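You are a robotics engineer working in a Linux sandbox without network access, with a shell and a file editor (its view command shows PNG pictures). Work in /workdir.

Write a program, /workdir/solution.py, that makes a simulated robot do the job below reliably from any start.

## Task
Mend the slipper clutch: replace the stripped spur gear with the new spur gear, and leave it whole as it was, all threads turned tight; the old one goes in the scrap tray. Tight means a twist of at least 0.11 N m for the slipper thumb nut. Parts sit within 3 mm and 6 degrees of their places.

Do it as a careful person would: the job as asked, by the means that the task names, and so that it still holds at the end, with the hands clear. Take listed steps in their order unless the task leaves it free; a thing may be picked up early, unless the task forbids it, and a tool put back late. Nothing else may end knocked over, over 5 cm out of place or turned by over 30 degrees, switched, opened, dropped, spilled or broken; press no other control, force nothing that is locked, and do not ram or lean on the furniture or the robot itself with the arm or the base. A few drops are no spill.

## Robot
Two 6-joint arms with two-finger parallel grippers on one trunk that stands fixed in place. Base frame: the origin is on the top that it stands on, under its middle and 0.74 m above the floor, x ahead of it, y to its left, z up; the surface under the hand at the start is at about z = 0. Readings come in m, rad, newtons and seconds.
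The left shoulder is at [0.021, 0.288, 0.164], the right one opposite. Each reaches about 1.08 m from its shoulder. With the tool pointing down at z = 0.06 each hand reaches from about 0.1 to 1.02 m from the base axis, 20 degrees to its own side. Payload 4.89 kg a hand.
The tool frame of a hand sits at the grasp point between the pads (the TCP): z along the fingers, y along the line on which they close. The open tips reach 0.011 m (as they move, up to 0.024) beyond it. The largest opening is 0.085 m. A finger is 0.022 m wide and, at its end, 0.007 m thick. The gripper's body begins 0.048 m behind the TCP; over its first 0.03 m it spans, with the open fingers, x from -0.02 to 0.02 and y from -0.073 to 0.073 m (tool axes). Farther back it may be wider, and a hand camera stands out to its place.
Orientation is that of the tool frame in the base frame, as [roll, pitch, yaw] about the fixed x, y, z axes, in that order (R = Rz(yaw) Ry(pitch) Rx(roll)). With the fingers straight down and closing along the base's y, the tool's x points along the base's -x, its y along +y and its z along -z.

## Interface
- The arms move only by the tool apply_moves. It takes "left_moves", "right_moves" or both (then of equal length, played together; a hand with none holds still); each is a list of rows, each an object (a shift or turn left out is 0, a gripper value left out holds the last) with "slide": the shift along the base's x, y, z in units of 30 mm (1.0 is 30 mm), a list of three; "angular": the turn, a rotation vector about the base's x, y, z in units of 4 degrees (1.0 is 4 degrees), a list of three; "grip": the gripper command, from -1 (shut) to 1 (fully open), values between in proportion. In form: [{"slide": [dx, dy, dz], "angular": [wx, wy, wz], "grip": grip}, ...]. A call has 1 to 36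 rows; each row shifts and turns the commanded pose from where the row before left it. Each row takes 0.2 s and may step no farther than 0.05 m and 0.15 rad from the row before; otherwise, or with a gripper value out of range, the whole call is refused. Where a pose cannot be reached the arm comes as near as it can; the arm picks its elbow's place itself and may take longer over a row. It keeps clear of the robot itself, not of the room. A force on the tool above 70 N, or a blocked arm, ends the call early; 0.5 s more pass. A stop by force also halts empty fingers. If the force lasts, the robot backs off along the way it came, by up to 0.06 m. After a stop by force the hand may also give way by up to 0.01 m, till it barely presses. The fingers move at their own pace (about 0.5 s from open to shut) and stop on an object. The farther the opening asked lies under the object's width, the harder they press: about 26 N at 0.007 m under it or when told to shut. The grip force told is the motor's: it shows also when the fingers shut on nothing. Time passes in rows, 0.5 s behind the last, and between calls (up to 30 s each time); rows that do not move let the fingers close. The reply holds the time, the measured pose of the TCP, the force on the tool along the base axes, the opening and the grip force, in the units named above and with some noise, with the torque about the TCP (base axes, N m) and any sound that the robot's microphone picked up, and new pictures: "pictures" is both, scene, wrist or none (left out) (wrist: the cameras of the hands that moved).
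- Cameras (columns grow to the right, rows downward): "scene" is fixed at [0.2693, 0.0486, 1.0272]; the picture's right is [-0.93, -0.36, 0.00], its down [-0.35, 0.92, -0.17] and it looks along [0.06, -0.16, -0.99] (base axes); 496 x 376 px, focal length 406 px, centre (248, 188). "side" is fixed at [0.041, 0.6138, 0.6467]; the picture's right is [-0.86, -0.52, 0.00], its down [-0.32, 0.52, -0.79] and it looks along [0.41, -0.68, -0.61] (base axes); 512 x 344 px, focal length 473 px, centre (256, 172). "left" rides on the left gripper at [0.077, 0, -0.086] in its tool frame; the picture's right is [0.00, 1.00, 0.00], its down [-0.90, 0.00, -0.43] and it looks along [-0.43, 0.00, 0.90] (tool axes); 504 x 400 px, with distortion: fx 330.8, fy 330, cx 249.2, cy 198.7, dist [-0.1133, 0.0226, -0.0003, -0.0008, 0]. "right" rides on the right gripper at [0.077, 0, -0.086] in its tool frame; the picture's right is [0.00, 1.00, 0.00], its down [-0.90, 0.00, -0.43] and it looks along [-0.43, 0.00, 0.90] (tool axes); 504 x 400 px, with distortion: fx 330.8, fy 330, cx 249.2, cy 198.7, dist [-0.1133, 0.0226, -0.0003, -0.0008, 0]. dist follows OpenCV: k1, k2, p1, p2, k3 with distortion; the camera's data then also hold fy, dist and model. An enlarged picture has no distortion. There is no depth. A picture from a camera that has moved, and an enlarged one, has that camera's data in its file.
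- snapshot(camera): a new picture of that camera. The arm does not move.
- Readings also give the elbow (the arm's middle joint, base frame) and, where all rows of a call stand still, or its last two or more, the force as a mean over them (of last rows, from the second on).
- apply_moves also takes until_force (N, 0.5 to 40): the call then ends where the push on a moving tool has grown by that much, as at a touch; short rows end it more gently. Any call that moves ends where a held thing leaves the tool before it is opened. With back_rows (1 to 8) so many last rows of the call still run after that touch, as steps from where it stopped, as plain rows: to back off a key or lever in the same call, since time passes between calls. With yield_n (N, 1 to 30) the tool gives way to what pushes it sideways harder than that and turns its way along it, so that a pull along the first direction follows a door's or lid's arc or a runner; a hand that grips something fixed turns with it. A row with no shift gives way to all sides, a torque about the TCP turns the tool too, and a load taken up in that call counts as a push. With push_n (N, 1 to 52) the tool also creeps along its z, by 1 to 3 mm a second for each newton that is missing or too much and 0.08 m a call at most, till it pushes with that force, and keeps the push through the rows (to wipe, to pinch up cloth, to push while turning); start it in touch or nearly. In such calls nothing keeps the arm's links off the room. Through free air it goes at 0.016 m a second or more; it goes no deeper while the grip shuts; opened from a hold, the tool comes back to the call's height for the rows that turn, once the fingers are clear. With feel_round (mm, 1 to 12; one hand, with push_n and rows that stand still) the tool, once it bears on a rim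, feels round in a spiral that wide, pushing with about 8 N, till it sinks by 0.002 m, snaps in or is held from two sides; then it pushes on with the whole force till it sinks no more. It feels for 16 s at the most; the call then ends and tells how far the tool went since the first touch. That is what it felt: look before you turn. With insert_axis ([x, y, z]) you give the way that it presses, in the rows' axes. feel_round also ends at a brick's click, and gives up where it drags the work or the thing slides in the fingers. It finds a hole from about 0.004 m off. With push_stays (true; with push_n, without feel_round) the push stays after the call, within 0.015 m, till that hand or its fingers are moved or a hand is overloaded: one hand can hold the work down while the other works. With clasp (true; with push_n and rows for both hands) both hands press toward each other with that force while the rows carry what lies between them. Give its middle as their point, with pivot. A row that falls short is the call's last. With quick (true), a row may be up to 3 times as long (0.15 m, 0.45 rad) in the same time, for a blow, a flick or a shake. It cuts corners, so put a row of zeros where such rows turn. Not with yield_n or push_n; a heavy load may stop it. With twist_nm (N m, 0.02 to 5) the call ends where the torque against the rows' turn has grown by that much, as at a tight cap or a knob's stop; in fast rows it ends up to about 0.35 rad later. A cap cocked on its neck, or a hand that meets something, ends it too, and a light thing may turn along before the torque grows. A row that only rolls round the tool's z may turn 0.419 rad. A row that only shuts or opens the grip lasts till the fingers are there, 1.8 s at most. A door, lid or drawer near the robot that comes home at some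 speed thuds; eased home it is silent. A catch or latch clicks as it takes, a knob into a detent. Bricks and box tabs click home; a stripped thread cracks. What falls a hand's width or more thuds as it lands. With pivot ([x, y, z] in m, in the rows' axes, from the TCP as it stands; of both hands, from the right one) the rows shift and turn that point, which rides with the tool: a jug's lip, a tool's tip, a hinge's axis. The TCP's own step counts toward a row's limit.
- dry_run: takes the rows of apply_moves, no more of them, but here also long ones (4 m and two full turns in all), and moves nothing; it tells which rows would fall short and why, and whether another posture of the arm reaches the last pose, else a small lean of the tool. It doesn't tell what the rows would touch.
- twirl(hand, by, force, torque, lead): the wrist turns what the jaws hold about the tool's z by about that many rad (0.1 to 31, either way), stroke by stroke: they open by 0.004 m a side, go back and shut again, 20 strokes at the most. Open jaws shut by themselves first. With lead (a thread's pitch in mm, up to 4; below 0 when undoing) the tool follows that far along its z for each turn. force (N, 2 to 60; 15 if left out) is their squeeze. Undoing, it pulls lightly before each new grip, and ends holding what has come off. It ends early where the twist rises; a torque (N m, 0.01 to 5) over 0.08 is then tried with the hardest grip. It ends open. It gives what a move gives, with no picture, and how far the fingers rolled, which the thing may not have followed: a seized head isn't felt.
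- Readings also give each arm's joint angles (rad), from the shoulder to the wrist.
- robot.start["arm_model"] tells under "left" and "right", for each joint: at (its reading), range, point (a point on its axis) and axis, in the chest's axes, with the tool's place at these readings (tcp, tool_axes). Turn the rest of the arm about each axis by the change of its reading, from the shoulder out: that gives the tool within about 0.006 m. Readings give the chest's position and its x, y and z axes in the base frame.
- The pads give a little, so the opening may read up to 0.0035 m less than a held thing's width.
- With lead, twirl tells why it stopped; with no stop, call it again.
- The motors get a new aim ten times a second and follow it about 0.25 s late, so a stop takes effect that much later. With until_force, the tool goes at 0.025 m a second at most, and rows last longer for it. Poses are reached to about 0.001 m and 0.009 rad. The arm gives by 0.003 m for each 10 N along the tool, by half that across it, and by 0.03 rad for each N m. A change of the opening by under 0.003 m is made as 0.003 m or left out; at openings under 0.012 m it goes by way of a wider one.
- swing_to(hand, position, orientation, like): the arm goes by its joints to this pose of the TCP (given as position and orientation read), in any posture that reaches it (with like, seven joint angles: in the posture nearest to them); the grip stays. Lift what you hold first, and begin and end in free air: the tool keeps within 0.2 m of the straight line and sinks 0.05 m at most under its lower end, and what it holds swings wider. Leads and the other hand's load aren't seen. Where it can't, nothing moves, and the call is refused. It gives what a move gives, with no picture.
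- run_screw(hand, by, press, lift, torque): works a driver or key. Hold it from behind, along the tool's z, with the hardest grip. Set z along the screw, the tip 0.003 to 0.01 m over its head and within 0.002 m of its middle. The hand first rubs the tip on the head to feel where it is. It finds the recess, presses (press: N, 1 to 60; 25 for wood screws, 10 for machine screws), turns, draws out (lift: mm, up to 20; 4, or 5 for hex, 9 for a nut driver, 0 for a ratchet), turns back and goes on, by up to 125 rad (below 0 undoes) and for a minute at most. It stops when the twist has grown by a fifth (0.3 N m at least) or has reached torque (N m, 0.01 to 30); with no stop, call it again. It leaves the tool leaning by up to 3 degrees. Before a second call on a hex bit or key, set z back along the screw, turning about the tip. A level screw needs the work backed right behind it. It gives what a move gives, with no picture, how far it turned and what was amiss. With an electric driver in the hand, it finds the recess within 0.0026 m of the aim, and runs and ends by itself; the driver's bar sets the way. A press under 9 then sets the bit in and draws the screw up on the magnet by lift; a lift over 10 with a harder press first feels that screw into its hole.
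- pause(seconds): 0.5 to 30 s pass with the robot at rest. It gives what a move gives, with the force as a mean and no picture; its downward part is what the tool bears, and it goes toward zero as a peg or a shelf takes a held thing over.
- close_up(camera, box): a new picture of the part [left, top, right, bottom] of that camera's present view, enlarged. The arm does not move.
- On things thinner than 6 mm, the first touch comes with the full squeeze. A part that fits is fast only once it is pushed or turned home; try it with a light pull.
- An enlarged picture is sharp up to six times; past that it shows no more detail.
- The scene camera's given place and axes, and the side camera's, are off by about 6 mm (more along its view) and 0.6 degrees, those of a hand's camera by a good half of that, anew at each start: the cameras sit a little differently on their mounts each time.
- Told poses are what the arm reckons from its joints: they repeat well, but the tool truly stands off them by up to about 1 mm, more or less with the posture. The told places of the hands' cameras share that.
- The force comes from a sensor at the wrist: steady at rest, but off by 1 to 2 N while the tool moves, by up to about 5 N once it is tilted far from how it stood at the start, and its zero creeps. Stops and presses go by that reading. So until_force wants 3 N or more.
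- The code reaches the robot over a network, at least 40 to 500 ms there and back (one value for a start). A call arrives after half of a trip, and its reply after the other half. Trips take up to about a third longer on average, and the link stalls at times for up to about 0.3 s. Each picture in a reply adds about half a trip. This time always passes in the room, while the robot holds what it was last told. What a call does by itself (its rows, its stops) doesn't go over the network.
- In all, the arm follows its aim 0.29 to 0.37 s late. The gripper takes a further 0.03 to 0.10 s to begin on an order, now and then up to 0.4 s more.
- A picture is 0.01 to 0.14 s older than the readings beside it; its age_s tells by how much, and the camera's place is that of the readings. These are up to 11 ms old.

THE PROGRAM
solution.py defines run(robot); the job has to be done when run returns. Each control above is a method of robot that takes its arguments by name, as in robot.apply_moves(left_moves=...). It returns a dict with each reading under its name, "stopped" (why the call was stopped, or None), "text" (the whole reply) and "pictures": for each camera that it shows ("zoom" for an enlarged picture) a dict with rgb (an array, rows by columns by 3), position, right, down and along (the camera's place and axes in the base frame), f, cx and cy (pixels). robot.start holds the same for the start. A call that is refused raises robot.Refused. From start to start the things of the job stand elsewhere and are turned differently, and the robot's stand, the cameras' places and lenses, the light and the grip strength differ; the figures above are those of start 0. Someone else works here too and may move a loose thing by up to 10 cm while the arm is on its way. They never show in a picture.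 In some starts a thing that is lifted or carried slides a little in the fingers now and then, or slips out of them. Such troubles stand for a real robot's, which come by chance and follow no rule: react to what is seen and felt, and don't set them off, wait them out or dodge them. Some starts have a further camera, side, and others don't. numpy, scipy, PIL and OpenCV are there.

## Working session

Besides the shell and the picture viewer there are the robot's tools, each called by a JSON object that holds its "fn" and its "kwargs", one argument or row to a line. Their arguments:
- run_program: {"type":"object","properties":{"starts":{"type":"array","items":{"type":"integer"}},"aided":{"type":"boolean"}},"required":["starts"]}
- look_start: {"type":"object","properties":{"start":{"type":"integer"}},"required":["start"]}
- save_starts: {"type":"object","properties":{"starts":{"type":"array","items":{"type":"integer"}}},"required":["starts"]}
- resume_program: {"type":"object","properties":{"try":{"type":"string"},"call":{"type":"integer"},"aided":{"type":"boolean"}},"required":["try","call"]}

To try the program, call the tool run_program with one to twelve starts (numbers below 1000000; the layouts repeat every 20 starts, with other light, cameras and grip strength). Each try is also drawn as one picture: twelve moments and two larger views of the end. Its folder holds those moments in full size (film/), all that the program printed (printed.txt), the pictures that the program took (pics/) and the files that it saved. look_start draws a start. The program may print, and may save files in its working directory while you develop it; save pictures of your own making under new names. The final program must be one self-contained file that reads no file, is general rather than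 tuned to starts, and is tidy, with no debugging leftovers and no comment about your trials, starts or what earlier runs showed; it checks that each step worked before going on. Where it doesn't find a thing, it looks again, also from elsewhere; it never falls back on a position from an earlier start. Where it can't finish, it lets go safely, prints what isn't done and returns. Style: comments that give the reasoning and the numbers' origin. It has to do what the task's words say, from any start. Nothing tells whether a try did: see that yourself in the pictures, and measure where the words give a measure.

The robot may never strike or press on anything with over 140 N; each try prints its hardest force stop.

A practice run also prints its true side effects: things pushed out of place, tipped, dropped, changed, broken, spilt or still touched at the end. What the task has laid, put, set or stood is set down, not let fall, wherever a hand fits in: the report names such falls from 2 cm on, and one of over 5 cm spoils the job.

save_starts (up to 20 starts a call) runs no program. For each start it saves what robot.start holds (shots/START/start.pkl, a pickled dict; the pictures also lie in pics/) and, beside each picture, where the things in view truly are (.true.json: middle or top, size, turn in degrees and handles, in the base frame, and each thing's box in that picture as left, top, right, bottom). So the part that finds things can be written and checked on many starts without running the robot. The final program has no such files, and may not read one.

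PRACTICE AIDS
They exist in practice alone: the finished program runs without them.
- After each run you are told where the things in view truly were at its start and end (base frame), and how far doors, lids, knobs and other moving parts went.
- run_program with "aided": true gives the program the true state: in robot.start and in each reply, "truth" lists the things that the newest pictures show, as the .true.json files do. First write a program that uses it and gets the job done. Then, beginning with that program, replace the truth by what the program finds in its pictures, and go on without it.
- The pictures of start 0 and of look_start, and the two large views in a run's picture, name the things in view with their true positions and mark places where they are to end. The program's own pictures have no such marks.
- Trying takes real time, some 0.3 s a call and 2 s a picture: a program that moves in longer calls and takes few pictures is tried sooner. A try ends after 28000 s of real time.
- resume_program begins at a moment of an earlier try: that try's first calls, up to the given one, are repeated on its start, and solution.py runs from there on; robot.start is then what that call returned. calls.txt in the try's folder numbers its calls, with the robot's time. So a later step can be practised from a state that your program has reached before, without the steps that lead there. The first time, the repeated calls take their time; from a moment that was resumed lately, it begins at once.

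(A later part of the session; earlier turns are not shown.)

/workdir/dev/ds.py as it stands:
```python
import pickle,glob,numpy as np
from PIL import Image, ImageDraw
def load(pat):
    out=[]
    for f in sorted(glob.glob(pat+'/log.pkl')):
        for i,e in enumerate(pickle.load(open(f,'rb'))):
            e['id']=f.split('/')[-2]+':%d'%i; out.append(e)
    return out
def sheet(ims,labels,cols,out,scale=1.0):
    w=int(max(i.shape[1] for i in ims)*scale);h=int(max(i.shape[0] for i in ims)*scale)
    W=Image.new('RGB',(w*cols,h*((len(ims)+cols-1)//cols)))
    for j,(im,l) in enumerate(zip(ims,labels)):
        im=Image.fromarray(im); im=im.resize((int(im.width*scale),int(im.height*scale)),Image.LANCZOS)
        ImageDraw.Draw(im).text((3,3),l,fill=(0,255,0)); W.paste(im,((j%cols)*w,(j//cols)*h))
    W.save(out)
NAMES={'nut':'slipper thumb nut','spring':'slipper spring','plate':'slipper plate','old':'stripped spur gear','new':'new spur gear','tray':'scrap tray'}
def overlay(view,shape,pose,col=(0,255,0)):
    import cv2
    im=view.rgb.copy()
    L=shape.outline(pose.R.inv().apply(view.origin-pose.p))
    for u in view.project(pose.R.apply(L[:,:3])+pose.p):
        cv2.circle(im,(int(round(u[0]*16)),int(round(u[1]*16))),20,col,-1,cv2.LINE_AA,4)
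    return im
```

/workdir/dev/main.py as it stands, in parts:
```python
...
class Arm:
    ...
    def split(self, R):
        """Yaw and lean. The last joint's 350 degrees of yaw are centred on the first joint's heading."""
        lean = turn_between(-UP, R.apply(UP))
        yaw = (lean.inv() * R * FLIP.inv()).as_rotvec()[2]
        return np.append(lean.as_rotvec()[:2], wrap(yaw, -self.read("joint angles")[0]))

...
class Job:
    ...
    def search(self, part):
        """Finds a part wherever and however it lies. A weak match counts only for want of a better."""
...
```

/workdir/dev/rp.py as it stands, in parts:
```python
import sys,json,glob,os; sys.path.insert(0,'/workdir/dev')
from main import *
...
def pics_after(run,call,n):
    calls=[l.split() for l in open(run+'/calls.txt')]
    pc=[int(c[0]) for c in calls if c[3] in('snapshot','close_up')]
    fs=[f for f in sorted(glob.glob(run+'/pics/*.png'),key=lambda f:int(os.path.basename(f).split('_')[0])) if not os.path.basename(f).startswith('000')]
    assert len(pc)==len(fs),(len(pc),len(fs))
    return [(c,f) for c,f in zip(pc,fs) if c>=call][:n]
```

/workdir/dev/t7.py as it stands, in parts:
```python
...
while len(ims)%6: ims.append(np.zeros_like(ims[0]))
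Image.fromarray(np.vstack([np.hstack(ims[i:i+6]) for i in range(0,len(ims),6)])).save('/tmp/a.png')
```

{"fn": "run_program", "kwargs": {
  "starts": [255,273,274,275,276,277,278,279,280,281],
  "aided": true
}}

```text
start 255: the program ran to its end; ended at 1002 s after 426 calls; force stops 0; side effects: none; picture: runs/042_start255/film.png
truly, at the start (base frame, m): new spur gear middle [0.212, 0.217, 0.02], turned -90.0 degrees; slipper plate middle [0.212, 0.082, 0.093], turned -90.0 degrees; slipper thumb nut middle [0.212, 0.082, 0.119], turned -90.0 degrees; stripped spur gear middle [0.212, 0.082, 0.085], turned -90.0 degrees; scrap tray top [0.212, -0.078, 0.013], turned -90.0 degrees; leaflet middle [0.464, 0.134, 0.133], turned -88.0 degrees
truly, at the end (base frame, m): new spur gear middle [0.212, 0.083, 0.085], turned -91.0 degrees; slipper plate middle [0.212, 0.083, 0.093], turned -91.0 degrees; slipper thumb nut middle [0.212, 0.083, 0.119], turned 59.0 degrees; stripped spur gear middle [0.212, -0.077, 0.016], turned -8.0 degrees; scrap tray top [0.212, -0.078, 0.013], turned -90.0 degrees; clamped gearbox middle [0.204, 0.079, 0.065], turned -90.0 degrees; leaflet middle [0.464, 0.134, 0.133], turned -88.0 degrees; repair board middle [0.213, 0.082, 0.012], turned -90.0 degrees; scrap tray middle [0.212, -0.078, 0.018], turned -90.0 degrees
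PLAN {'spring': 5, 'new gear': 1}
DROP new gear at [ -0.  83. 186.] call 175
fitting the new gear: the new gear slipped out of the fingers
DROP spring at [ 15.   6. 205.] call 276
fitting the spring: the spring slipped out of the fingers
The clutch is mended, with its thumb nut tightened to 0.19 N m.
END t=1002 calls=426 cpu=41

start 273: the program ran to its end; ended at 1078 s after 517 calls; force stops 0; side effects: none; picture: runs/042_start273/film.png
truly, at the start (base frame, m): new spur gear middle [0.262, 0.217, 0.02], turned -90.0 degrees; slipper plate middle [0.262, 0.082, 0.093], turned -90.0 degrees; slipper thumb nut middle [0.262, 0.082, 0.119], turned -90.0 degrees; stripped spur gear middle [0.262, 0.082, 0.085], turned -90.0 degrees; scrap tray top [0.262, -0.078, 0.013], turned -90.0 degrees; leaflet middle [0.537, 0.02, 0.133], turned -99.0 degrees; scrap tray middle [0.262, -0.078, 0.018], turned -90.0 degrees
truly, at the end (base frame, m): new spur gear middle [0.262, 0.082, 0.085], turned -89.0 degrees; slipper plate middle [0.262, 0.082, 0.093], turned -91.0 degrees; slipper thumb nut middle [0.262, 0.082, 0.119], turned 60.0 degrees; stripped spur gear middle [0.26, -0.075, 0.016], turned 0.0 degrees; scrap tray top [0.262, -0.076, 0.013], turned -90.0 degrees; clamped gearbox middle [0.254, 0.078, 0.065], turned -90.0 degrees; repair board middle [0.262, 0.082, 0.012], turned -90.0 degrees; leaflet middle [0.537, 0.02, 0.133], turned -99.0 degrees; scrap tray middle [0.262, -0.076, 0.018], turned -90.0 degrees
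PLAN {'plate': 4, 'spring': 7}
fitting the plate: the plate is not where it should be
DROP plate at [  3. 190. 156.] call 228
fitting the plate: the plate slipped out of the fingers
DROP spring at [  0.   0. 140.] call 295
fitting the spring: the spring slipped out of the fingers
The clutch is mended, with its thumb nut tightened to 0.17 N m.
END t=1078 calls=517 cpu=105

start 274: the program ran to its end; ended at 673 s after 322 calls; force stops 0; side effects: none; picture: runs/042_start274/film.png
truly, at the start (base frame, m): new spur gear middle [0.262, 0.217, 0.02], turned -90.0 degrees; slipper plate middle [0.262, 0.082, 0.093], turned -90.0 degrees; slipper thumb nut middle [0.262, 0.082, 0.119], turned -90.0 degrees; stripped spur gear middle [0.262, 0.082, 0.085], turned -90.0 degrees; scrap tray top [0.262, -0.078, 0.013], turned -90.0 degrees; leaflet middle [0.494, 0.152, 0.133], turned -87.0 degrees; clamped gearbox middle [0.254, 0.078, 0.065], turned -90.0 degrees; scrap tray middle [0.262, -0.078, 0.018], turned -90.0 degrees
truly, at the end (base frame, m): new spur gear middle [0.262, 0.217, 0.02], turned -90.0 degrees; slipper plate middle [0.302, 0.025, 0.026], turned -90.0 degrees; slipper spring middle [0.336, 0.081, 0.016], turned 180.0 degrees; slipper thumb nut middle [0.33, 0.257, 0.016], turned -152.0 degrees; stripped spur gear middle [0.262, 0.082, 0.085], turned -90.0 degrees; scrap tray top [0.262, -0.078, 0.013], turned -90.0 degrees; clamped gearbox middle [0.254, 0.078, 0.065], turned -90.0 degrees; leaflet middle [0.495, 0.152, 0.133], turned -87.0 degrees; repair board middle [0.262, 0.082, 0.012], turned -90.0 degrees; scrap tray middle [0.262, -0.078, 0.018], turned -90.0 degrees
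PLAN {'plate': 1, 'thumb nut': 2}
DROP thumb nut at [ 67. 112.  96.] call 89
taking off the thumb nut: the thumb nut slipped out of the fingers
DROP plate at [ 39. -57. 174.] call 171
taking off the plate: the plate slipped out of the fingers
taking off the plate: the plate is not where it should be
taking off the plate: the plate is not where it should be
taking off the plate: the plate is not where it should be
taking off the plate: the plate is not where it should be
taking off the plate: the plate is not where it should be
taking off the plate: the plate is not where it should be
Not done: taking off the plate; putting the stripped gear in the tray; fitting the new gear; fitting the plate; fitting the spring; screwing on the thumb nut; tightening the thumb nut; checking the tray
END t=673 calls=322 cpu=32

start 275: the program ran to its end; ended at 2550 s after 1448 calls; force stops 0; side effects: none; picture: runs/042_start275/film.png
truly, at the start (base frame, m): new spur gear middle [0.212, 0.217, 0.02], turned -90.0 degrees; slipper plate middle [0.212, 0.082, 0.093], turned -90.0 degrees; slipper thumb nut middle [0.212, 0.082, 0.119], turned -90.0 degrees; stripped spur gear middle [0.212, 0.082, 0.085], turned -90.0 degrees; scrap tray top [0.212, -0.078, 0.013], turned -90.0 degrees; leaflet middle [0.464, 0.134, 0.133], turned -88.0 degrees
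truly, at the end (base frame, m): new spur gear middle [0.212, 0.083, 0.085], turned -90.0 degrees; slipper plate middle [0.212, 0.083, 0.094], turned -90.0 degrees; slipper spring middle [0.212, 0.083, 0.105], turned -75.0 degrees; slipper thumb nut middle [0.282, 0.193, 0.016], turned 90.0 degrees; stripped spur gear middle [0.211, -0.076, 0.016], turned -1.0 degrees; scrap tray top [0.212, -0.077, 0.013], turned -90.0 degrees; clamped gearbox middle [0.203, 0.079, 0.065], turned -90.0 degrees; repair board middle [0.212, 0.082, 0.012], turned -90.0 degrees; scrap tray middle [0.212, -0.077, 0.018], turned -90.0 degrees; leaflet middle [0.464, 0.134, 0.133], turned -88.0 degrees
PLAN {'spring': 7, 'plate': 2}
DROP plate at [ 65. -93. 133.] call 124
taking off the plate: the plate slipped out of the fingers
DROP spring at [ -0.  -1. 129.] call 272
fitting the spring: the spring does not go down the shaft
fitting the spring: the spring is not in any picture
fitting the spring: the spring is not in any picture
fitting the spring: the spring is not in any picture
fitting the spring: the fingers cannot get at the spring
fitting the spring: the spring is not in any picture
fitting the spring: the spring is not in any picture
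Not done: fitting the spring; screwing on the thumb nut; tightening the thumb nut; checking the tray
END t=2550 calls=1448 cpu=671

start 276: the program ran to its end; ended at 974 s after 403 calls; force stops 0; side effects: none; picture: runs/042_start276/film.png
truly, at the start (base frame, m): new spur gear middle [0.262, 0.067, 0.02], turned -90.0 degrees; slipper plate middle [0.262, -0.068, 0.093], turned -90.0 degrees; slipper spring middle [0.262, -0.068, 0.105], turned -90.0 degrees; slipper thumb nut middle [0.262, -0.068, 0.119], turned -90.0 degrees; stripped spur gear middle [0.262, -0.068, 0.085], turned -90.0 degrees; scrap tray top [0.262, -0.228, 0.013], turned -90.0 degrees; leaflet middle [0.491, -0.194, 0.133], turned -93.0 degrees
truly, at the end (base frame, m): new spur gear middle [0.262, -0.067, 0.085], turned -90.0 degrees; slipper plate middle [0.262, -0.067, 0.093], turned -90.0 degrees; slipper spring middle [0.262, -0.068, 0.105], turned -91.0 degrees; slipper thumb nut middle [0.262, -0.067, 0.119], turned 60.0 degrees; stripped spur gear middle [0.261, -0.228, 0.016], turned 0.0 degrees; scrap tray top [0.262, -0.228, 0.013], turned -90.0 degrees; clamped gearbox middle [0.254, -0.071, 0.065], turned -90.0 degrees; leaflet middle [0.491, -0.194, 0.133], turned -93.0 degrees; repair board middle [0.262, -0.068, 0.012], turned -90.0 degrees; scrap tray middle [0.262, -0.228, 0.018], turned -90.0 degrees
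PLAN {'new gear': 2, 'spring': 2}
DROP spring at [ 75. -33. 142.] call 100
taking off the spring: the spring slipped out of the fingers
DROP new gear at [  1.  -0. 178.] call 215
fitting the new gear: the new gear slipped out of the fingers
The clutch is mended, with its thumb nut tightened to 0.19 N m.
END t=973 calls=403 cpu=49

start 277: the program ran to its end; ended at 874 s after 424 calls; force stops 0; side effects: none; picture: runs/042_start277/film.png
truly, at the start (base frame, m): new spur gear middle [0.312, 0.167, 0.02], turned -90.0 degrees; slipper plate middle [0.312, 0.032, 0.093], turned -90.0 degrees; slipper thumb nut middle [0.312, 0.032, 0.119], turned -90.0 degrees; stripped spur gear middle [0.312, 0.032, 0.085], turned -90.0 degrees; scrap tray top [0.312, -0.128, 0.013], turned -90.0 degrees; leaflet middle [0.536, 0.016, 0.133], turned -93.0 degrees; clamped gearbox middle [0.304, 0.028, 0.065], turned -90.0 degrees; scrap tray middle [0.312, -0.128, 0.018], turned -90.0 degrees; repair board middle [0.312, 0.032, 0.012], turned -90.0 degrees
truly, at the end (base frame, m): new spur gear middle [0.312, 0.032, 0.085], turned -90.0 degrees; slipper plate middle [0.312, 0.031, 0.094], turned -92.0 degrees; slipper spring middle [0.387, 0.128, 0.016], turned -45.0 degrees; slipper thumb nut middle [0.241, 0.142, 0.016], turned 90.0 degrees; stripped spur gear middle [0.312, -0.127, 0.016], turned -1.0 degrees; scrap tray top [0.312, -0.127, 0.013], turned -90.0 degrees; scrap tray middle [0.312, -0.127, 0.018], turned -90.0 degrees; clamped gearbox middle [0.304, 0.028, 0.065], turned -90.0 degrees; leaflet middle [0.536, 0.016, 0.133], turned -93.0 degrees; repair board middle [0.312, 0.032, 0.012], turned -90.0 degrees
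PLAN {'plate': 6, 'new gear': 3}
DROP new gear at [  1.  -0. 135.] call 191
fitting the new gear: the new gear slipped out of the fingers
DROP plate at [ -0.  -1. 195.] call 258
fitting the plate: the plate slipped out of the fingers
fitting the plate: the fingers cannot get at the plate
fitting the plate: the fingers cannot get at the plate
fitting the plate: the plate is not where it should be
fitting the plate: the fingers cannot get at the plate
fitting the plate: the fingers cannot get at the plate
fitting the plate: the fingers cannot get at the plate
Not done: fitting the plate; fitting the spring; screwing on the thumb nut; tightening the thumb nut; checking the tray
END t=874 calls=424 cpu=204

start 278: the program ran to its end; ended at 957 s after 396 calls; force stops 0; side effects: none; picture: runs/042_start278/film.png
truly, at the start (base frame, m): new spur gear middle [0.312, 0.067, 0.02], turned -90.0 degrees; slipper plate middle [0.312, -0.068, 0.093], turned -90.0 degrees; slipper spring middle [0.312, -0.068, 0.105], turned -90.0 degrees; slipper thumb nut middle [0.312, -0.068, 0.119], turned -90.0 degrees; stripped spur gear middle [0.312, -0.068, 0.085], turned -90.0 degrees; scrap tray top [0.312, -0.228, 0.013], turned -90.0 degrees; leaflet middle [0.592, -0.091, 0.133], turned -97.0 degrees; scrap tray middle [0.312, -0.228, 0.018], turned -90.0 degrees; clamped gearbox middle [0.304, -0.072, 0.065], turned -90.0 degrees
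truly, at the end (base frame, m): new spur gear middle [0.312, -0.067, 0.085], turned -90.0 degrees; slipper plate middle [0.312, -0.067, 0.093], turned -104.0 degrees; slipper spring middle [0.313, -0.068, 0.105], turned -65.0 degrees; slipper thumb nut middle [0.313, -0.067, 0.119], turned 60.0 degrees; stripped spur gear middle [0.311, -0.227, 0.016], turned 0.0 degrees; scrap tray top [0.312, -0.227, 0.013], turned -90.0 degrees; clamped gearbox middle [0.305, -0.071, 0.065], turned -90.0 degrees; repair board middle [0.312, -0.068, 0.012], turned -90.0 degrees; leaflet middle [0.592, -0.091, 0.133], turned -97.0 degrees; scrap tray middle [0.312, -0.227, 0.018], turned -90.0 degrees
PLAN {'plate': 7, 'new gear': 2}
DROP new gear at [  0.  -1. 169.] call 182
fitting the new gear: the new gear slipped out of the fingers
DROP plate at [ -1.   1. 146.] call 252
fitting the plate: the plate slipped out of the fingers
The clutch is mended, with its thumb nut tightened to 0.17 N m.
END t=957 calls=396 cpu=46

start 279: the program ran to its end; ended at 977 s after 369 calls; force stops 0; side effects: none; picture: runs/042_start279/film.png
truly, at the start (base frame, m): new spur gear middle [0.212, 0.217, 0.02], turned -90.0 degrees; slipper plate middle [0.212, 0.082, 0.093], turned -90.0 degrees; slipper thumb nut middle [0.212, 0.082, 0.119], turned -90.0 degrees; stripped spur gear middle [0.212, 0.082, 0.085], turned -90.0 degrees; scrap tray top [0.212, -0.078, 0.013], turned -90.0 degrees; leaflet middle [0.48, 0.048, 0.133], turned -90.0 degrees; clamped gearbox middle [0.204, 0.078, 0.065], turned -90.0 degrees; scrap tray middle [0.212, -0.078, 0.018], turned -90.0 degrees; repair board middle [0.212, 0.082, 0.012], turned -90.0 degrees
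truly, at the end (base frame, m): new spur gear middle [0.212, 0.082, 0.085], turned -90.0 degrees; slipper plate middle [0.212, 0.082, 0.093], turned -135.0 degrees; slipper thumb nut middle [0.212, 0.082, 0.119], turned 50.0 degrees; stripped spur gear middle [0.212, -0.08, 0.016], turned 0.0 degrees; scrap tray top [0.212, -0.079, 0.013], turned -90.0 degrees; clamped gearbox middle [0.204, 0.078, 0.065], turned -90.0 degrees; leaflet middle [0.48, 0.048, 0.133], turned -90.0 degrees; repair board middle [0.212, 0.082, 0.012], turned -90.0 degrees; scrap tray middle [0.212, -0.079, 0.018], turned -90.0 degrees
PLAN {'plate': 2, 'spring': 3}
DROP spring at [ 75. -34.  40.] call 114
DROP plate at [ 66. -94.  62.] call 136
taking off the plate: the plate slipped out of the fingers
taking off the plate: the plate is not where it should be
The clutch is mended, with its thumb nut tightened to 0.18 N m.
END t=977 calls=369 cpu=25

start 280: the program ran to its end; ended at 959 s after 373 calls; force stops 0; side effects: none; picture: runs/042_start280/film.png
truly, at the start (base frame, m): new spur gear middle [0.262, 0.117, 0.02], turned -90.0 degrees; slipper plate middle [0.262, -0.018, 0.093], turned -90.0 degrees; slipper spring middle [0.262, -0.018, 0.105], turned -90.0 degrees; slipper thumb nut middle [0.262, -0.018, 0.119], turned -90.0 degrees; stripped spur gear middle [0.262, -0.018, 0.085], turned -90.0 degrees; scrap tray top [0.262, -0.178, 0.013], turned -90.0 degrees; leaflet middle [0.517, 0.057, 0.133], turned -88.0 degrees; clamped gearbox middle [0.254, -0.022, 0.065], turned -90.0 degrees; scrap tray middle [0.262, -0.178, 0.018], turned -90.0 degrees; repair board middle [0.262, -0.018, 0.012], turned -90.0 degrees
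truly, at the end (base frame, m): new spur gear middle [0.262, -0.017, 0.085], turned -89.0 degrees; slipper plate middle [0.262, -0.017, 0.093], turned -96.0 degrees; slipper spring middle [0.262, -0.018, 0.105], turned -89.0 degrees; slipper thumb nut middle [0.262, -0.017, 0.119], turned 55.0 degrees; stripped spur gear middle [0.261, -0.182, 0.016], turned -1.0 degrees; scrap tray top [0.262, -0.182, 0.013], turned -90.0 degrees; clamped gearbox middle [0.254, -0.021, 0.065], turned -90.0 degrees; leaflet middle [0.517, 0.057, 0.133], turned -88.0 degrees; repair board middle [0.262, -0.018, 0.012], turned -90.0 degrees; scrap tray middle [0.262, -0.182, 0.018], turned -90.0 degrees
PLAN {'stripped gear': 3, 'thumb nut': 3}
DROP thumb nut at [-72. 108.  34.] call 91
DROP stripped gear at [  -2. -160.   60.] call 165
putting the stripped gear in the tray: the stripped gear slipped out of the fingers
putting the stripped gear in the tray: the hand was stopped on its way
The clutch is mended, with its thumb nut tightened to 0.22 N m.
END t=959 calls=373 cpu=28

start 281: the program ran to its end; ended at 902 s after 356 calls; force stops 0; side effects: none; picture: runs/042_start281/film.png
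truly, at the start (base frame, m): new spur gear middle [0.212, 0.117, 0.02], turned -90.0 degrees; slipper plate middle [0.212, -0.018, 0.093], turned -90.0 degrees; slipper thumb nut middle [0.212, -0.018, 0.119], turned -90.0 degrees; stripped spur gear middle [0.212, -0.018, 0.085], turned -90.0 degrees; scrap tray top [0.212, -0.178, 0.013], turned -90.0 degrees; leaflet middle [0.473, -0.027, 0.133], turned -96.0 degrees
truly, at the end (base frame, m): new spur gear middle [0.211, -0.017, 0.085], turned -91.0 degrees; slipper plate middle [0.212, -0.017, 0.093], turned -91.0 degrees; slipper thumb nut middle [0.211, -0.017, 0.119], turned 75.0 degrees; stripped spur gear middle [0.211, -0.177, 0.016], turned -1.0 degrees; scrap tray top [0.212, -0.178, 0.013], turned -90.0 degrees; clamped gearbox middle [0.203, -0.02, 0.065], turned -91.0 degrees; leaflet middle [0.473, -0.027, 0.133], turned -96.0 degrees; repair board middle [0.212, -0.018, 0.012], turned -90.0 degrees; scrap tray middle [0.212, -0.178, 0.018], turned -90.0 degrees
PLAN {'spring': 2, 'thumb nut': 7}
DROP spring at [ 75. -34.  77.] call 104
taking off the spring: the spring slipped out of the fingers
The clutch is mended, with its thumb nut tightened to 0.21 N m.
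END t=902 calls=356 cpu=27
```

```bash
cd /workdir; for s in 277 275 274; do echo == $s; tac runs/042_start$s/out.txt | sed '/DROP/q' | tac | grep -v "colour\|Traceback\|File\|^    [a-z^]" | cut -c1-190 | head -42; done
```

```text
== 277
DROP plate at [ -0.  -1. 195.] call 258
   apply_moves #259 t=538  [0.3113, 0.031, 0.1951] [0.1, -0.5, 0.1] [0.05, 0.03, 0.0] None ['heard: thud']
fitting the plate: the plate slipped out of the fingers
  identify #265 t=545 plate -> [ -0.   -1.7 110.2] tilt 18 yaw -0 sc 0.47 | err [-0.9 -1.1 16.2] tilt 0
  identify #266 t=545 plate -> [  -9.  -119.4   24. ] tilt 107 yaw -90 sc 0.61 | err [  -9.9 -118.8  -70. ] tilt 0
  identify #267 t=545 plate -> [  34.9 -151.1   21.9] tilt 84 yaw 1 sc 0.39 | err [  34.1 -150.5  -72.1] tilt 0
  identify #268 t=545 plate -> [  -8.5 -193.1   16.3] tilt 63 yaw -126 sc 0.65 | err [  -9.4 -192.5  -77.7] tilt 0
  identify #269 t=545 plate -> [   9.6 -192.5   17. ] tilt 63 yaw -125 sc 0.62 | err [   8.7 -191.9  -77. ] tilt 0
  identify #270 t=545 plate -> [  36.6 -173.9   16.5] tilt 82 yaw -1 sc 0.52 | err [  35.7 -173.3  -77.5] tilt 0
  measure #281 t=570 plate -> [   5.2 -122.4    1.8] tilt 89 yaw 88 sc 0.53 | err [   4.3 -121.8  -92.2] tilt 0
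fitting the plate: the fingers cannot get at the plate
  identify #286 t=586 plate -> [ -0.4   0.7 110. ] tilt 17 yaw 1 sc 0.46 | err [-1.2  1.3 16. ] tilt 0
  identify #287 t=586 plate -> [  -9.1 -119.6   24. ] tilt 107 yaw -90 sc 0.62 | err [ -10. -119.  -70.] tilt 0
  identify #288 t=586 plate -> [   8.5 -193.1   16.3] tilt 63 yaw -54 sc 0.63 | err [   7.6 -192.6  -77.7] tilt 0
  identify #289 t=586 plate -> [ -12.7 -193.2   16.3] tilt 63 yaw -54 sc 0.62 | err [ -13.6 -192.6  -77.7] tilt 0
  identify #290 t=586 plate -> [  29.1 -130.3   31. ] tilt 70 yaw 1 sc 0.27 | err [  28.3 -129.8  -63. ] tilt 0
  identify #291 t=586 plate -> [  36.3 -162.5   16.4] tilt 83 yaw -0 sc 0.55 | err [  35.4 -161.9  -77.6] tilt 0
   SHORT #294 [302. -88. 310.] [ 0. -0.  0.] off [ 0.1 -1.8  0.3] [-0.1  0.2 -0.2] [0.9 0.1 0.  1.5 1.7 1.6 0.9]
  measure #302 t=614 plate -> [  -3.2 -121.    22.1] tilt 89 yaw 89 sc 0.45 | err [  -4.  -120.4  -71.9] tilt 0
  measure #312 t=634 plate -> [  11.5 -195.9   27. ] tilt 89 yaw -5 sc 0.38 | err [  10.6 -195.4  -67. ] tilt 0
  measure #322 t=655 plate -> [ -10.1 -196.5    7.1] tilt 88 yaw -7 sc 0.48 | err [ -11.  -195.9  -86.9] tilt 0
fitting the plate: the fingers cannot get at the plate
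   SHORT #325 [350.3  30.4 310. ] [ 0.  11.5 -0.1] off [1.3 2.5 0.1] [ 0.   0.2 -0.3] [0.6 0.  0.  1.6 1.5 1.5 0.6]
  identify #327 t=670 plate -> [ -0.4   0.9 110.5] tilt 16 yaw 1 sc 0.47 | err [-1.2  1.5 16.5] tilt 0
  identify #328 t=670 plate -> [   7.7 -193.    16.3] tilt 63 yaw -126 sc 0.66 | err [   6.9 -192.4  -77.7] tilt 0
  identify #329 t=670 plate -> [ -16.8 -192.5   16.8] tilt 63 yaw -126 sc 0.63 | err [ -17.7 -191.9  -77.2] tilt 0
  identify #330 t=670 plate -> [ -11.6 -121.7   16.8] tilt 107 yaw -90 sc 0.63 | err [ -12.4 -121.1  -77.2] tilt 0
  identify #331 t=670 plate -> [  17.5 -123.4   16.6] tilt 108 yaw -91 sc 0.54 | err [  16.7 -122.9  -77.4] tilt 0
  identify #332 t=670 plate -> [  36.1 -161.9   16.5] tilt 82 yaw -0 sc 0.50 | err [  35.2 -161.3  -77.5] tilt 0
   SHORT #335 [ 318.9 -161.4  310.2] [ 0. -0. -0.] off [ 0.5 -1.2  1.3] [-0.2  0.3  0. ] [0.9 0.3 0.  1.3 1.6 1.6 0.9]
  measure #343 t=697 plate -> [   0.2 -196.    27.4] tilt 89 yaw -175 sc 0.48 | err [  -0.6 -195.4  -66.6] tilt 0
  plan_grasp #344 t=697 plate -> [   0.2 -180.7   40.2] tilt 130 yaw -90 sc 0.00 0.0390
  see #350 t=721 plate -> None
fitting the plate: the plate is not where it should be
  identify #355 t=728 plate -> [ -0.2  -1.8 110.8] tilt 18 yaw -1 sc 0.47 | err [-1.1 -1.2 16.8] tilt 0
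  identify #356 t=728 plate -> [  34.9 -153.5   16.5] tilt 82 yaw 0 sc 0.46 | err [  34.  -152.9  -77.5] tilt 0
  identify #357 t=728 plate -> [   8.9 -193.3   16.3] tilt 63 yaw -54 sc 0.62 | err [   8.  -192.7  -77.7] tilt 0
  identify #358 t=728 plate -> [ -14.6 -123.2   30.5] tilt 108 yaw -88 sc 0.37 | err [ -15.4 -122.6  -63.5] tilt 0
  identify #359 t=728 plate -> [ -16.9 -193.    16.3] tilt 63 yaw -126 sc 0.63 | err [ -17.8 -192.4  -77.7] tilt 0
  identify #360 t=728 plate -> [ -37.2 -163.4   30.8] tilt 92 yaw 180 sc 0.54 | err [ -38.  -162.8  -63.2] tilt 0
  measure #371 t=756 plate -> [  -3.6 -195.5   45.9] tilt 88 yaw -6 sc 0.47 | err [  -4.5 -194.9  -48.1] tilt 0
  measure #381 t=776 plate -> [  -5.5 -196.9    1.5] tilt 88 yaw -174 sc 0.51 | err [  -6.3 -196.3  -92.5] tilt 0
== 275
DROP spring at [ -0.  -1. 129.] call 272
   apply_moves #275 t=597  [0.2134, 0.0844, 0.1288] [-0.1, -1.0, 0.8] [0.0, 0.01, -0.05] stopped in row 3 (left hand): it sank and bears again, or is held from 
   apply_moves #277 t=608  [0.2097, 0.083, 0.129] [0.9, -0.3, 1.0] [0.02, -0.01, 0.0] stopped in row 3 (left hand): it sank and bears again, or is held from 
   apply_moves #279 t=617  [0.2101, 0.0814, 0.129] [1.0, 1.3, 0.9] [0.06, -0.04, -0.01] stopped in row 3 (left hand): it sank and bears again, or is held from 
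   apply_moves #281 t=636  [0.21, 0.0817, 0.1289] [3.7, 0.5, 4.8] [0.15, -0.12, -0.01] None 
fitting the spring: the spring does not go down the shaft
   apply_moves #282 t=637  [0.2096, 0.0822, 0.1499] [2.4, 0.9, 0.5] [0.08, -0.06, -0.02] stopped in row 2 (left hand): the force on the tool changed by as much 
  identify #288 t=644 spring -> [-26.6   0.5  88. ] tilt 28 yaw 125 sc 0.27 | err [-26.2   0.1 -17. ] tilt 0
  identify #289 t=644 spring -> None
  identify #290 t=644 spring -> [ -5.4 126.4  23.8] tilt 66 yaw 13 sc 0.29 | err [ -5.1 126.1 -81.2] tilt 0
  identify #291 t=644 spring -> [ 12.7 -23.   93.2] tilt 6 yaw 0 sc 0.29 | err [ 13.  -23.3 -11.8] tilt 0
  identify #292 t=644 spring -> [-17.  -13.1  95.8] tilt 0 yaw -0 sc 0.28 | err [-16.7 -13.4  -9.2] tilt 0
  identify #293 t=644 spring -> [ 21.2 -12.9  94.1] tilt 10 yaw -0 sc 0.29 | err [ 21.5 -13.2 -10.9] tilt 0
  measure #304 t=664 spring -> None
  measure #314 t=682 spring -> None
  measure #324 t=700 spring -> None
  identify #327 t=711 spring -> None
  identify #328 t=711 spring -> [142.3   5.6  91.5] tilt 17 yaw 0 sc 0.30 | err [142.6   5.3 -13.5] tilt 0
  identify #329 t=711 spring -> [140.6 -74.8  83.9] tilt 69 yaw 3 sc 0.26 | err [140.9 -75.1 -21.1] tilt 0
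  identify #330 t=711 spring -> [152.6  86.4  80.9] tilt 85 yaw -9 sc 0.40 | err [152.9  86.1 -24.1] tilt 0
  identify #331 t=711 spring -> [140.6 -25.5  79.7] tilt 73 yaw -3 sc 0.29 | err [140.9 -25.8 -25.3] tilt 0
  identify #332 t=711 spring -> [ 16.2 -35.7 102.4] tilt 7 yaw -0 sc 0.34 | err [ 16.5 -36.   -2.6] tilt 0
  measure #337 t=723 spring -> None
  measure #341 t=726 spring -> None
  measure #345 t=729 spring -> None
  identify #348 t=731 spring -> [ 11.5 -20.3  96.9] tilt 28 yaw 119 sc 0.32 | err [ 11.8 -20.6  -8.1] tilt 0
  identify #349 t=731 spring -> None
  identify #350 t=731 spring -> [-2.4 17.9 88.8] tilt 56 yaw -122 sc 0.26 | err [ -2.1  17.6 -16.2] tilt 0
  identify #351 t=731 spring -> None
  identify #352 t=731 spring -> None
  identify #353 t=731 spring -> [-45.4  22.   43.9] tilt 70 yaw -130 sc 0.53 | err [-45.1  21.7 -61.1] tilt 0
  measure #364 t=750 spring -> None
  measure #374 t=768 spring -> None
  measure #384 t=787 spring -> None
  identify #387 t=798 spring -> [-19.6 -15.   87.8] tilt 28 yaw 119 sc 0.30 | err [-19.3 -15.3 -17.2] tilt 0
  identify #388 t=798 spring -> [-55.   19.1  41.4] tilt 115 yaw -93 sc 0.42 | err [-54.6  18.8 -63.6] tilt 0
  identify #389 t=798 spring -> [-24.8  -0.1  89.1] tilt 9 yaw 0 sc 0.30 | err [-24.5  -0.4 -15.9] tilt 0
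  identify #390 t=798 spring -> [-24.1  20.1  72.6] tilt 81 yaw -2 sc 0.27 | err [-23.8  19.8 -32.4] tilt 0
  identify #391 t=798 spring -> [12.6 25.8 91. ] tilt 21 yaw 122 sc 0.28 | err [ 12.9  25.5 -14. ] tilt 0
  identify #392 t=798 spring -> [ 12.9 -24.8  87.9] tilt 22 yaw -122 sc 0.30 | err [ 13.3 -25.2 -17.1] tilt 0
  measure #403 t=817 spring -> None
  measure #413 t=835 spring -> None
== 274
DROP plate at [ 39. -57. 174.] call 171
   apply_moves #172 t=439  [0.3016, 0.0252, 0.1745] [-0.2, -0.5, 0.0] [0.06, -0.05, 0.0] None ['heard: thud']
taking off the plate: the plate slipped out of the fingers
  identify #178 t=447 plate -> [ 39.6 -55.9  26.2] tilt 1 yaw 0 sc 0.83 | err [-0.3  0.8  0.2] tilt 0
  measure #189 t=461 plate -> [ 40.2 -56.6  21.5] tilt 0 yaw 0 sc 0.78 | err [ 0.3  0.2 -4.5] tilt 0
  plan_grasp #190 t=461 plate -> [ 41.8 -57.2  41.4] tilt 175 yaw 158 sc 0.00 0.0460
  see #195 t=475 plate -> None
taking off the plate: the plate is not where it should be
  identify #200 t=480 plate -> [ 39.3 -56.1  25.5] tilt 1 yaw 0 sc 0.84 | err [-0.6  0.7 -0.5] tilt 0
  measure #211 t=495 plate -> [ 40.2 -56.6  21.5] tilt 0 yaw 0 sc 0.76 | err [ 0.3  0.1 -4.5] tilt 0
  plan_grasp #212 t=495 plate -> [ 41.8 -57.3  41.4] tilt 175 yaw -22 sc 0.00 0.0460
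  see #217 t=505 plate -> [ 37.9 -55.7  21.5] tilt 0 yaw 0 sc 0.45 | err [-2.   1.1 -4.5] tilt 0
  see #220 t=510 plate -> None
taking off the plate: the plate is not where it should be
  identify #225 t=520 plate -> [ 39.4 -55.9  25.8] tilt 1 yaw 0 sc 0.84 | err [-0.4  0.9 -0.2] tilt 0
  measure #236 t=534 plate -> [ 40.2 -56.6  21.5] tilt 0 yaw 0 sc 0.76 | err [ 0.3  0.2 -4.5] tilt 0
  plan_grasp #237 t=534 plate -> [ 41.8 -57.3  41.4] tilt 175 yaw -23 sc 0.00 0.0460
  see #242 t=545 plate -> [ 37.9 -55.7  21.5] tilt 0 yaw 0 sc 0.45 | err [-1.9  1.1 -4.5] tilt 0
  see #245 t=550 plate -> None
taking off the plate: the plate is not where it should be
  identify #250 t=560 plate -> [ 39.4 -55.9  26.3] tilt 1 yaw 0 sc 0.84 | err [-0.4  0.9  0.3] tilt 0
  measure #261 t=574 plate -> [ 40.2 -56.7  21.5] tilt 0 yaw 0 sc 0.73 | err [ 0.4  0.1 -4.5] tilt 0
  plan_grasp #262 t=574 plate -> [ 41.8 -57.3  41.4] tilt 175 yaw -22 sc 0.00 0.0460
  see #267 t=584 plate -> [ 37.9 -55.9  21.5] tilt 0 yaw 0 sc 0.44 | err [-2.   0.9 -4.5] tilt 0
  see #270 t=589 plate -> None
taking off the plate: the plate is not where it should be
  identify #275 t=599 plate -> [ 39.3 -55.7  25.6] tilt 1 yaw 0 sc 0.84 | err [-0.5  1.  -0.4] tilt 0
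  measure #286 t=613 plate -> [ 40.3 -56.6  21.5] tilt 0 yaw 0 sc 0.82 | err [ 0.4  0.2 -4.5] tilt 0
  plan_grasp #287 t=613 plate -> [ 41.9 -57.2  41.4] tilt 175 yaw -22 sc 0.00 0.0460
  see #292 t=624 plate -> [ 37.8 -55.7  21.5] tilt 0 yaw 0 sc 0.43 | err [-2.1  1.1 -4.5] tilt 0
  see #295 t=629 plate -> None
taking off the plate: the plate is not where it should be
  identify #300 t=639 plate -> [ 39.3 -55.9  26.3] tilt 1 yaw 0 sc 0.84 | err [-0.6  0.9  0.3] tilt 0
  measure #311 t=652 plate -> [ 40.2 -56.5  21.5] tilt 0 yaw 0 sc 0.80 | err [ 0.4  0.3 -4.5] tilt 0
  plan_grasp #312 t=652 plate -> [ 41.8 -57.2  41.4] tilt 175 yaw -22 sc 0.00 0.0460
  see #317 t=663 plate -> [ 37.7 -55.9  21.5] tilt 0 yaw 0 sc 0.44 | err [-2.2  0.9 -4.5] tilt 0
  see #320 t=668 plate -> None
taking off the plate: the plate is not where it should be
Not done: taking off the plate; putting the stripped gear in the tray; fitting the new gear; fitting the plate; fitting the spring; screwing on the thumb nut; tightening the thumb nut; check
END t=673 calls=322 cpu=32
```

```bash
cd /workdir; cat > /tmp/t.py <<'E'
import sys; sys.path.insert(0,'/workdir/dev')
from rp import *
ims=[]
for s,c,n in ((274,178,5),(274,217,2),(277,265,1),(275,284,1)):
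    for cc,f in pics_after(f'runs/042_start{s}',c,n):
        im=np.array(Image.open(f).convert('RGB')); im=cv2.resize(im,(450,357)); cv2.putText(im,f'{s} {cc}',(4,20),0,0.7,(255,255,0),2); ims.append(im)
Image.fromarray(np.vstack([np.hstack(ims[i:i+3]) for i in range(0,9,3)])).save('/tmp/a.png')
E
python3 /tmp/t.py
```

```text
(no output)
```

View /tmp/a.png

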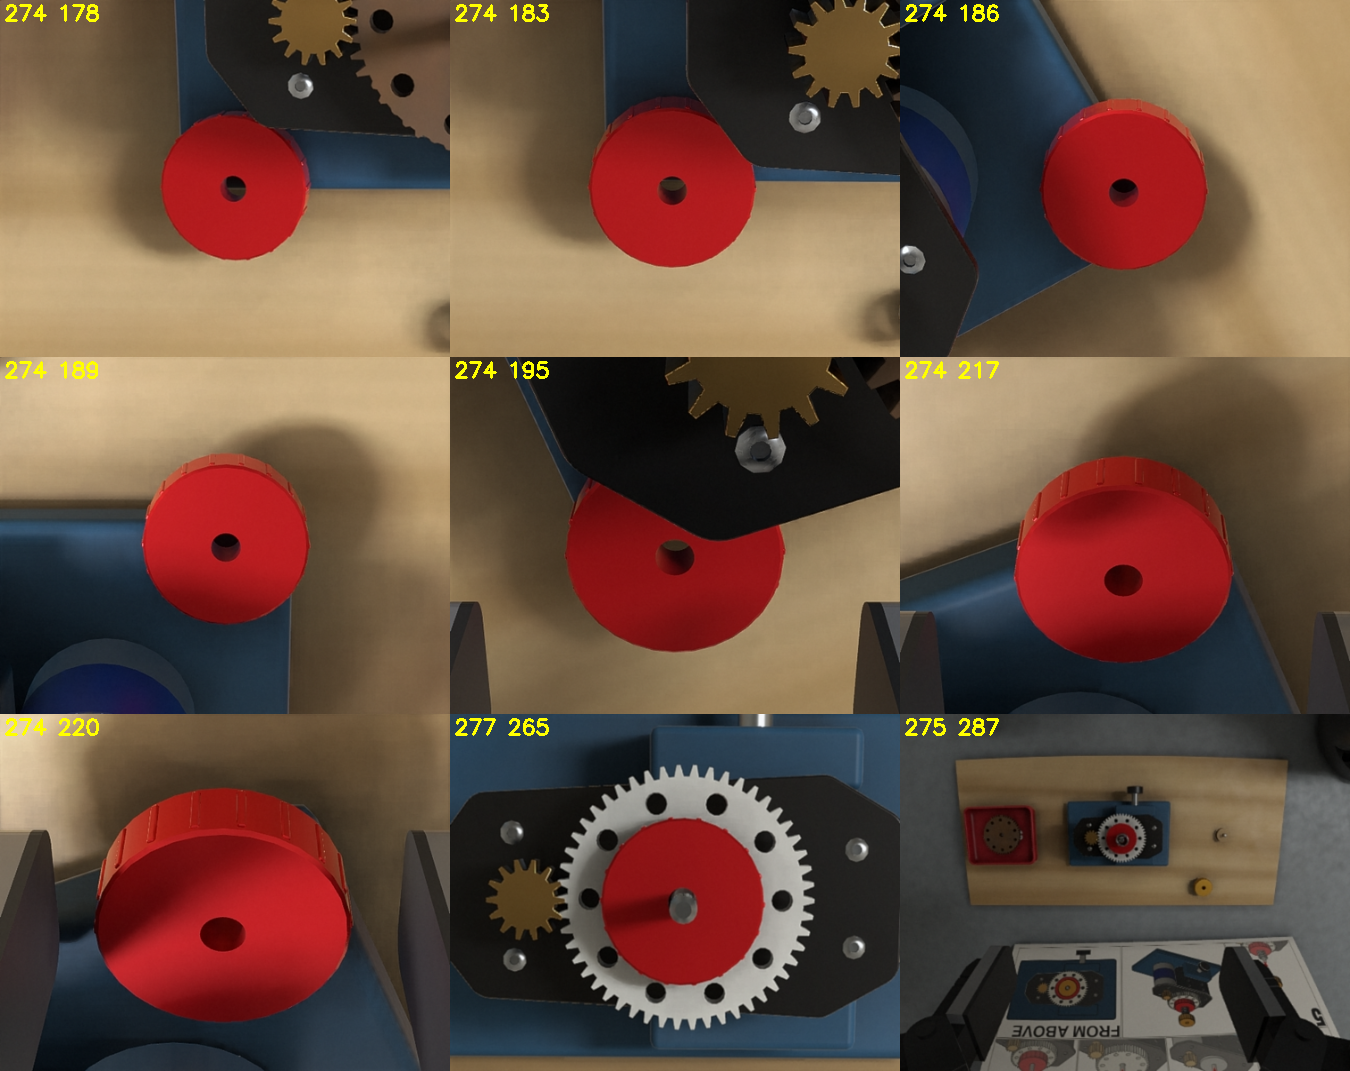

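```bash
cd /workdir; cat runs/03[1-9]_*/out.txt runs/04*/out.txt 2>/dev/null | grep "  measure" | grep -v "None" | python3 -c "
import sys,re,collections
import numpy as np
D=collections.defaultdict(list)
for l in sys.stdin:
    m=re.search(r't=\d+ (.*) -> \[(.*?)\] tilt (\d+) yaw \S+ sc (\S+) \| err \[(.*?)\] tilt (\d+)',l)
    if not m: continue
    e=np.array(m[5].split(),float); ok=np.linalg.norm(e)<6
    D[(m[1],'true' if ok else 'FALSE','lying' if 20<int(m[3])<160 else 'flat')].append(float(m[4]))
for k in sorted(D): print(k,len(D[k]),sorted(D[k])[:14],max(D[k]))
"; cat runs/0[1-4]*/out.txt 2>/dev/null | grep "  measure" | grep -v None | python3 -c "
import sys,re
import numpy as np
for l in sys.stdin:
    m=re.search(r't=\d+ (.*) -> \[(.*?)\] tilt (\d+) yaw \S+ sc (\S+) \| err \[(.*?)\] tilt (\d+)',l)
    if not m: continue
    p=np.array(m[2].split(),float); e=np.array(m[5].split(),float)
    if abs(p[0])<44 and abs(p[1])<72 and np.linalg.norm(e)<8: print(m[1],p-e,'tilt',m[6],'err',e)
" | sort | uniq | head -50
```

```text
('new gear', 'true', 'flat') 74 [0.38, 0.52, 0.55, 0.56, 0.59, 0.6, 0.63, 0.63, 0.63, 0.64, 0.64, 0.64, 0.65, 0.65] 0.81
('plate', 'FALSE', 'lying') 9 [0.38, 0.45, 0.47, 0.48, 0.48, 0.48, 0.51, 0.51, 0.53] 0.53
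('plate', 'true', 'flat') 16 [0.73, 0.74, 0.75, 0.76, 0.76, 0.76, 0.76, 0.78, 0.79, 0.8, 0.8, 0.81, 0.81, 0.82] 0.83
('spring', 'FALSE', 'lying') 15 [0.35, 0.35, 0.35, 0.36, 0.38, 0.38, 0.39, 0.39, 0.39, 0.4, 0.4, 0.4, 0.4, 0.4] 0.46
('spring', 'true', 'flat') 7 [0.55, 0.56, 0.58, 0.61, 0.61, 0.63, 0.64] 0.64
('spring', 'true', 'lying') 28 [0.38, 0.39, 0.44, 0.45, 0.45, 0.45, 0.45, 0.48, 0.49, 0.51, 0.51, 0.51, 0.52, 0.52] 0.6
('stripped gear', 'true', 'flat') 4 [0.74, 0.77, 0.77, 0.79] 0.79
('thumb nut', 'true', 'flat') 6 [0.64, 0.68, 0.74, 0.74, 0.75, 0.79] 0.79
('thumb nut', 'true', 'lying') 1 [0.69] 0.69
new gear [ 0.1  0.1 85. ] tilt 0 err [ 0.7 -0.4  0.2]
new gear [ 0.1  0.3 85. ] tilt 0 err [-0.3 -0.   0.2]
new gear [ 0.3  0.  85. ] tilt 0 err [-0.3  0.4 -0.1]
new gear [ 0.3  1.2 85. ] tilt 0 err [-0.1 -0.5  0.2]
new gear [ 0.9  0.2 85. ] tilt 0 err [ 0.3 -1.2 -0. ]
new gear [ 1.4 -0.2 85. ] tilt 0 err [-0.8  0.4  0. ]
new gear [ 1.4 -0.4 85. ] tilt 0 err [-0.6  0.6  0.3]
new gear [ 2.5  0.4 85. ] tilt 0 err [-1.4 -0.6 -0.5]
new gear [-0.2  0.5 85. ] tilt 0 err [ 0.2 -0.5  0.1]
new gear [-0.8  0.3 85. ] tilt 0 err [ 0.7 -0.2  0.2]
new gear [-1.4 70.2 22. ] tilt 158 err [ 0.9 -0.2  0.4]
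plate [ 39.8 -56.8  26. ] tilt 0 err [ 0.4  0.1 -4.5]
plate [ 39.8 -56.8  26. ] tilt 0 err [ 0.4  0.3 -4.5]
plate [ 39.9 -56.7  26. ] tilt 0 err [ 0.3  0.1 -4.5]
plate [ 39.9 -56.8  26. ] tilt 0 err [ 0.3  0.2 -4.5]
plate [ 39.9 -56.8  26. ] tilt 0 err [ 0.4  0.2 -4.5]
plate [-0.6  1.  94. ] tilt 0 err [ 0.5 -0.9 -0.7]
spring [  0.7   0.  105. ] tilt 0 err [-0.4  0.3  1.1]
spring [  0.7   0.  105. ] tilt 0 err [-0.5  0.4  0.4]
spring [  0.7   0.  105. ] tilt 0 err [0.2 0.3 2. ]
spring [  0.7   0.  105. ] tilt 0 err [0.3 0.3 2.3]
spring [  0.7   0.  105. ] tilt 0 err [0.4 0.2 2.5]
spring [ -1.1  -1.7 105. ] tilt 0 err [-0.2 -0.8 -0.1]
spring [ 12.2  -4.1 105. ] tilt 0 err [ 0.3 -0.5  0.4]
spring [7.00e-01 1.00e-01 1.05e+02] tilt 0 err [-0.9  0.1  0.8]
```

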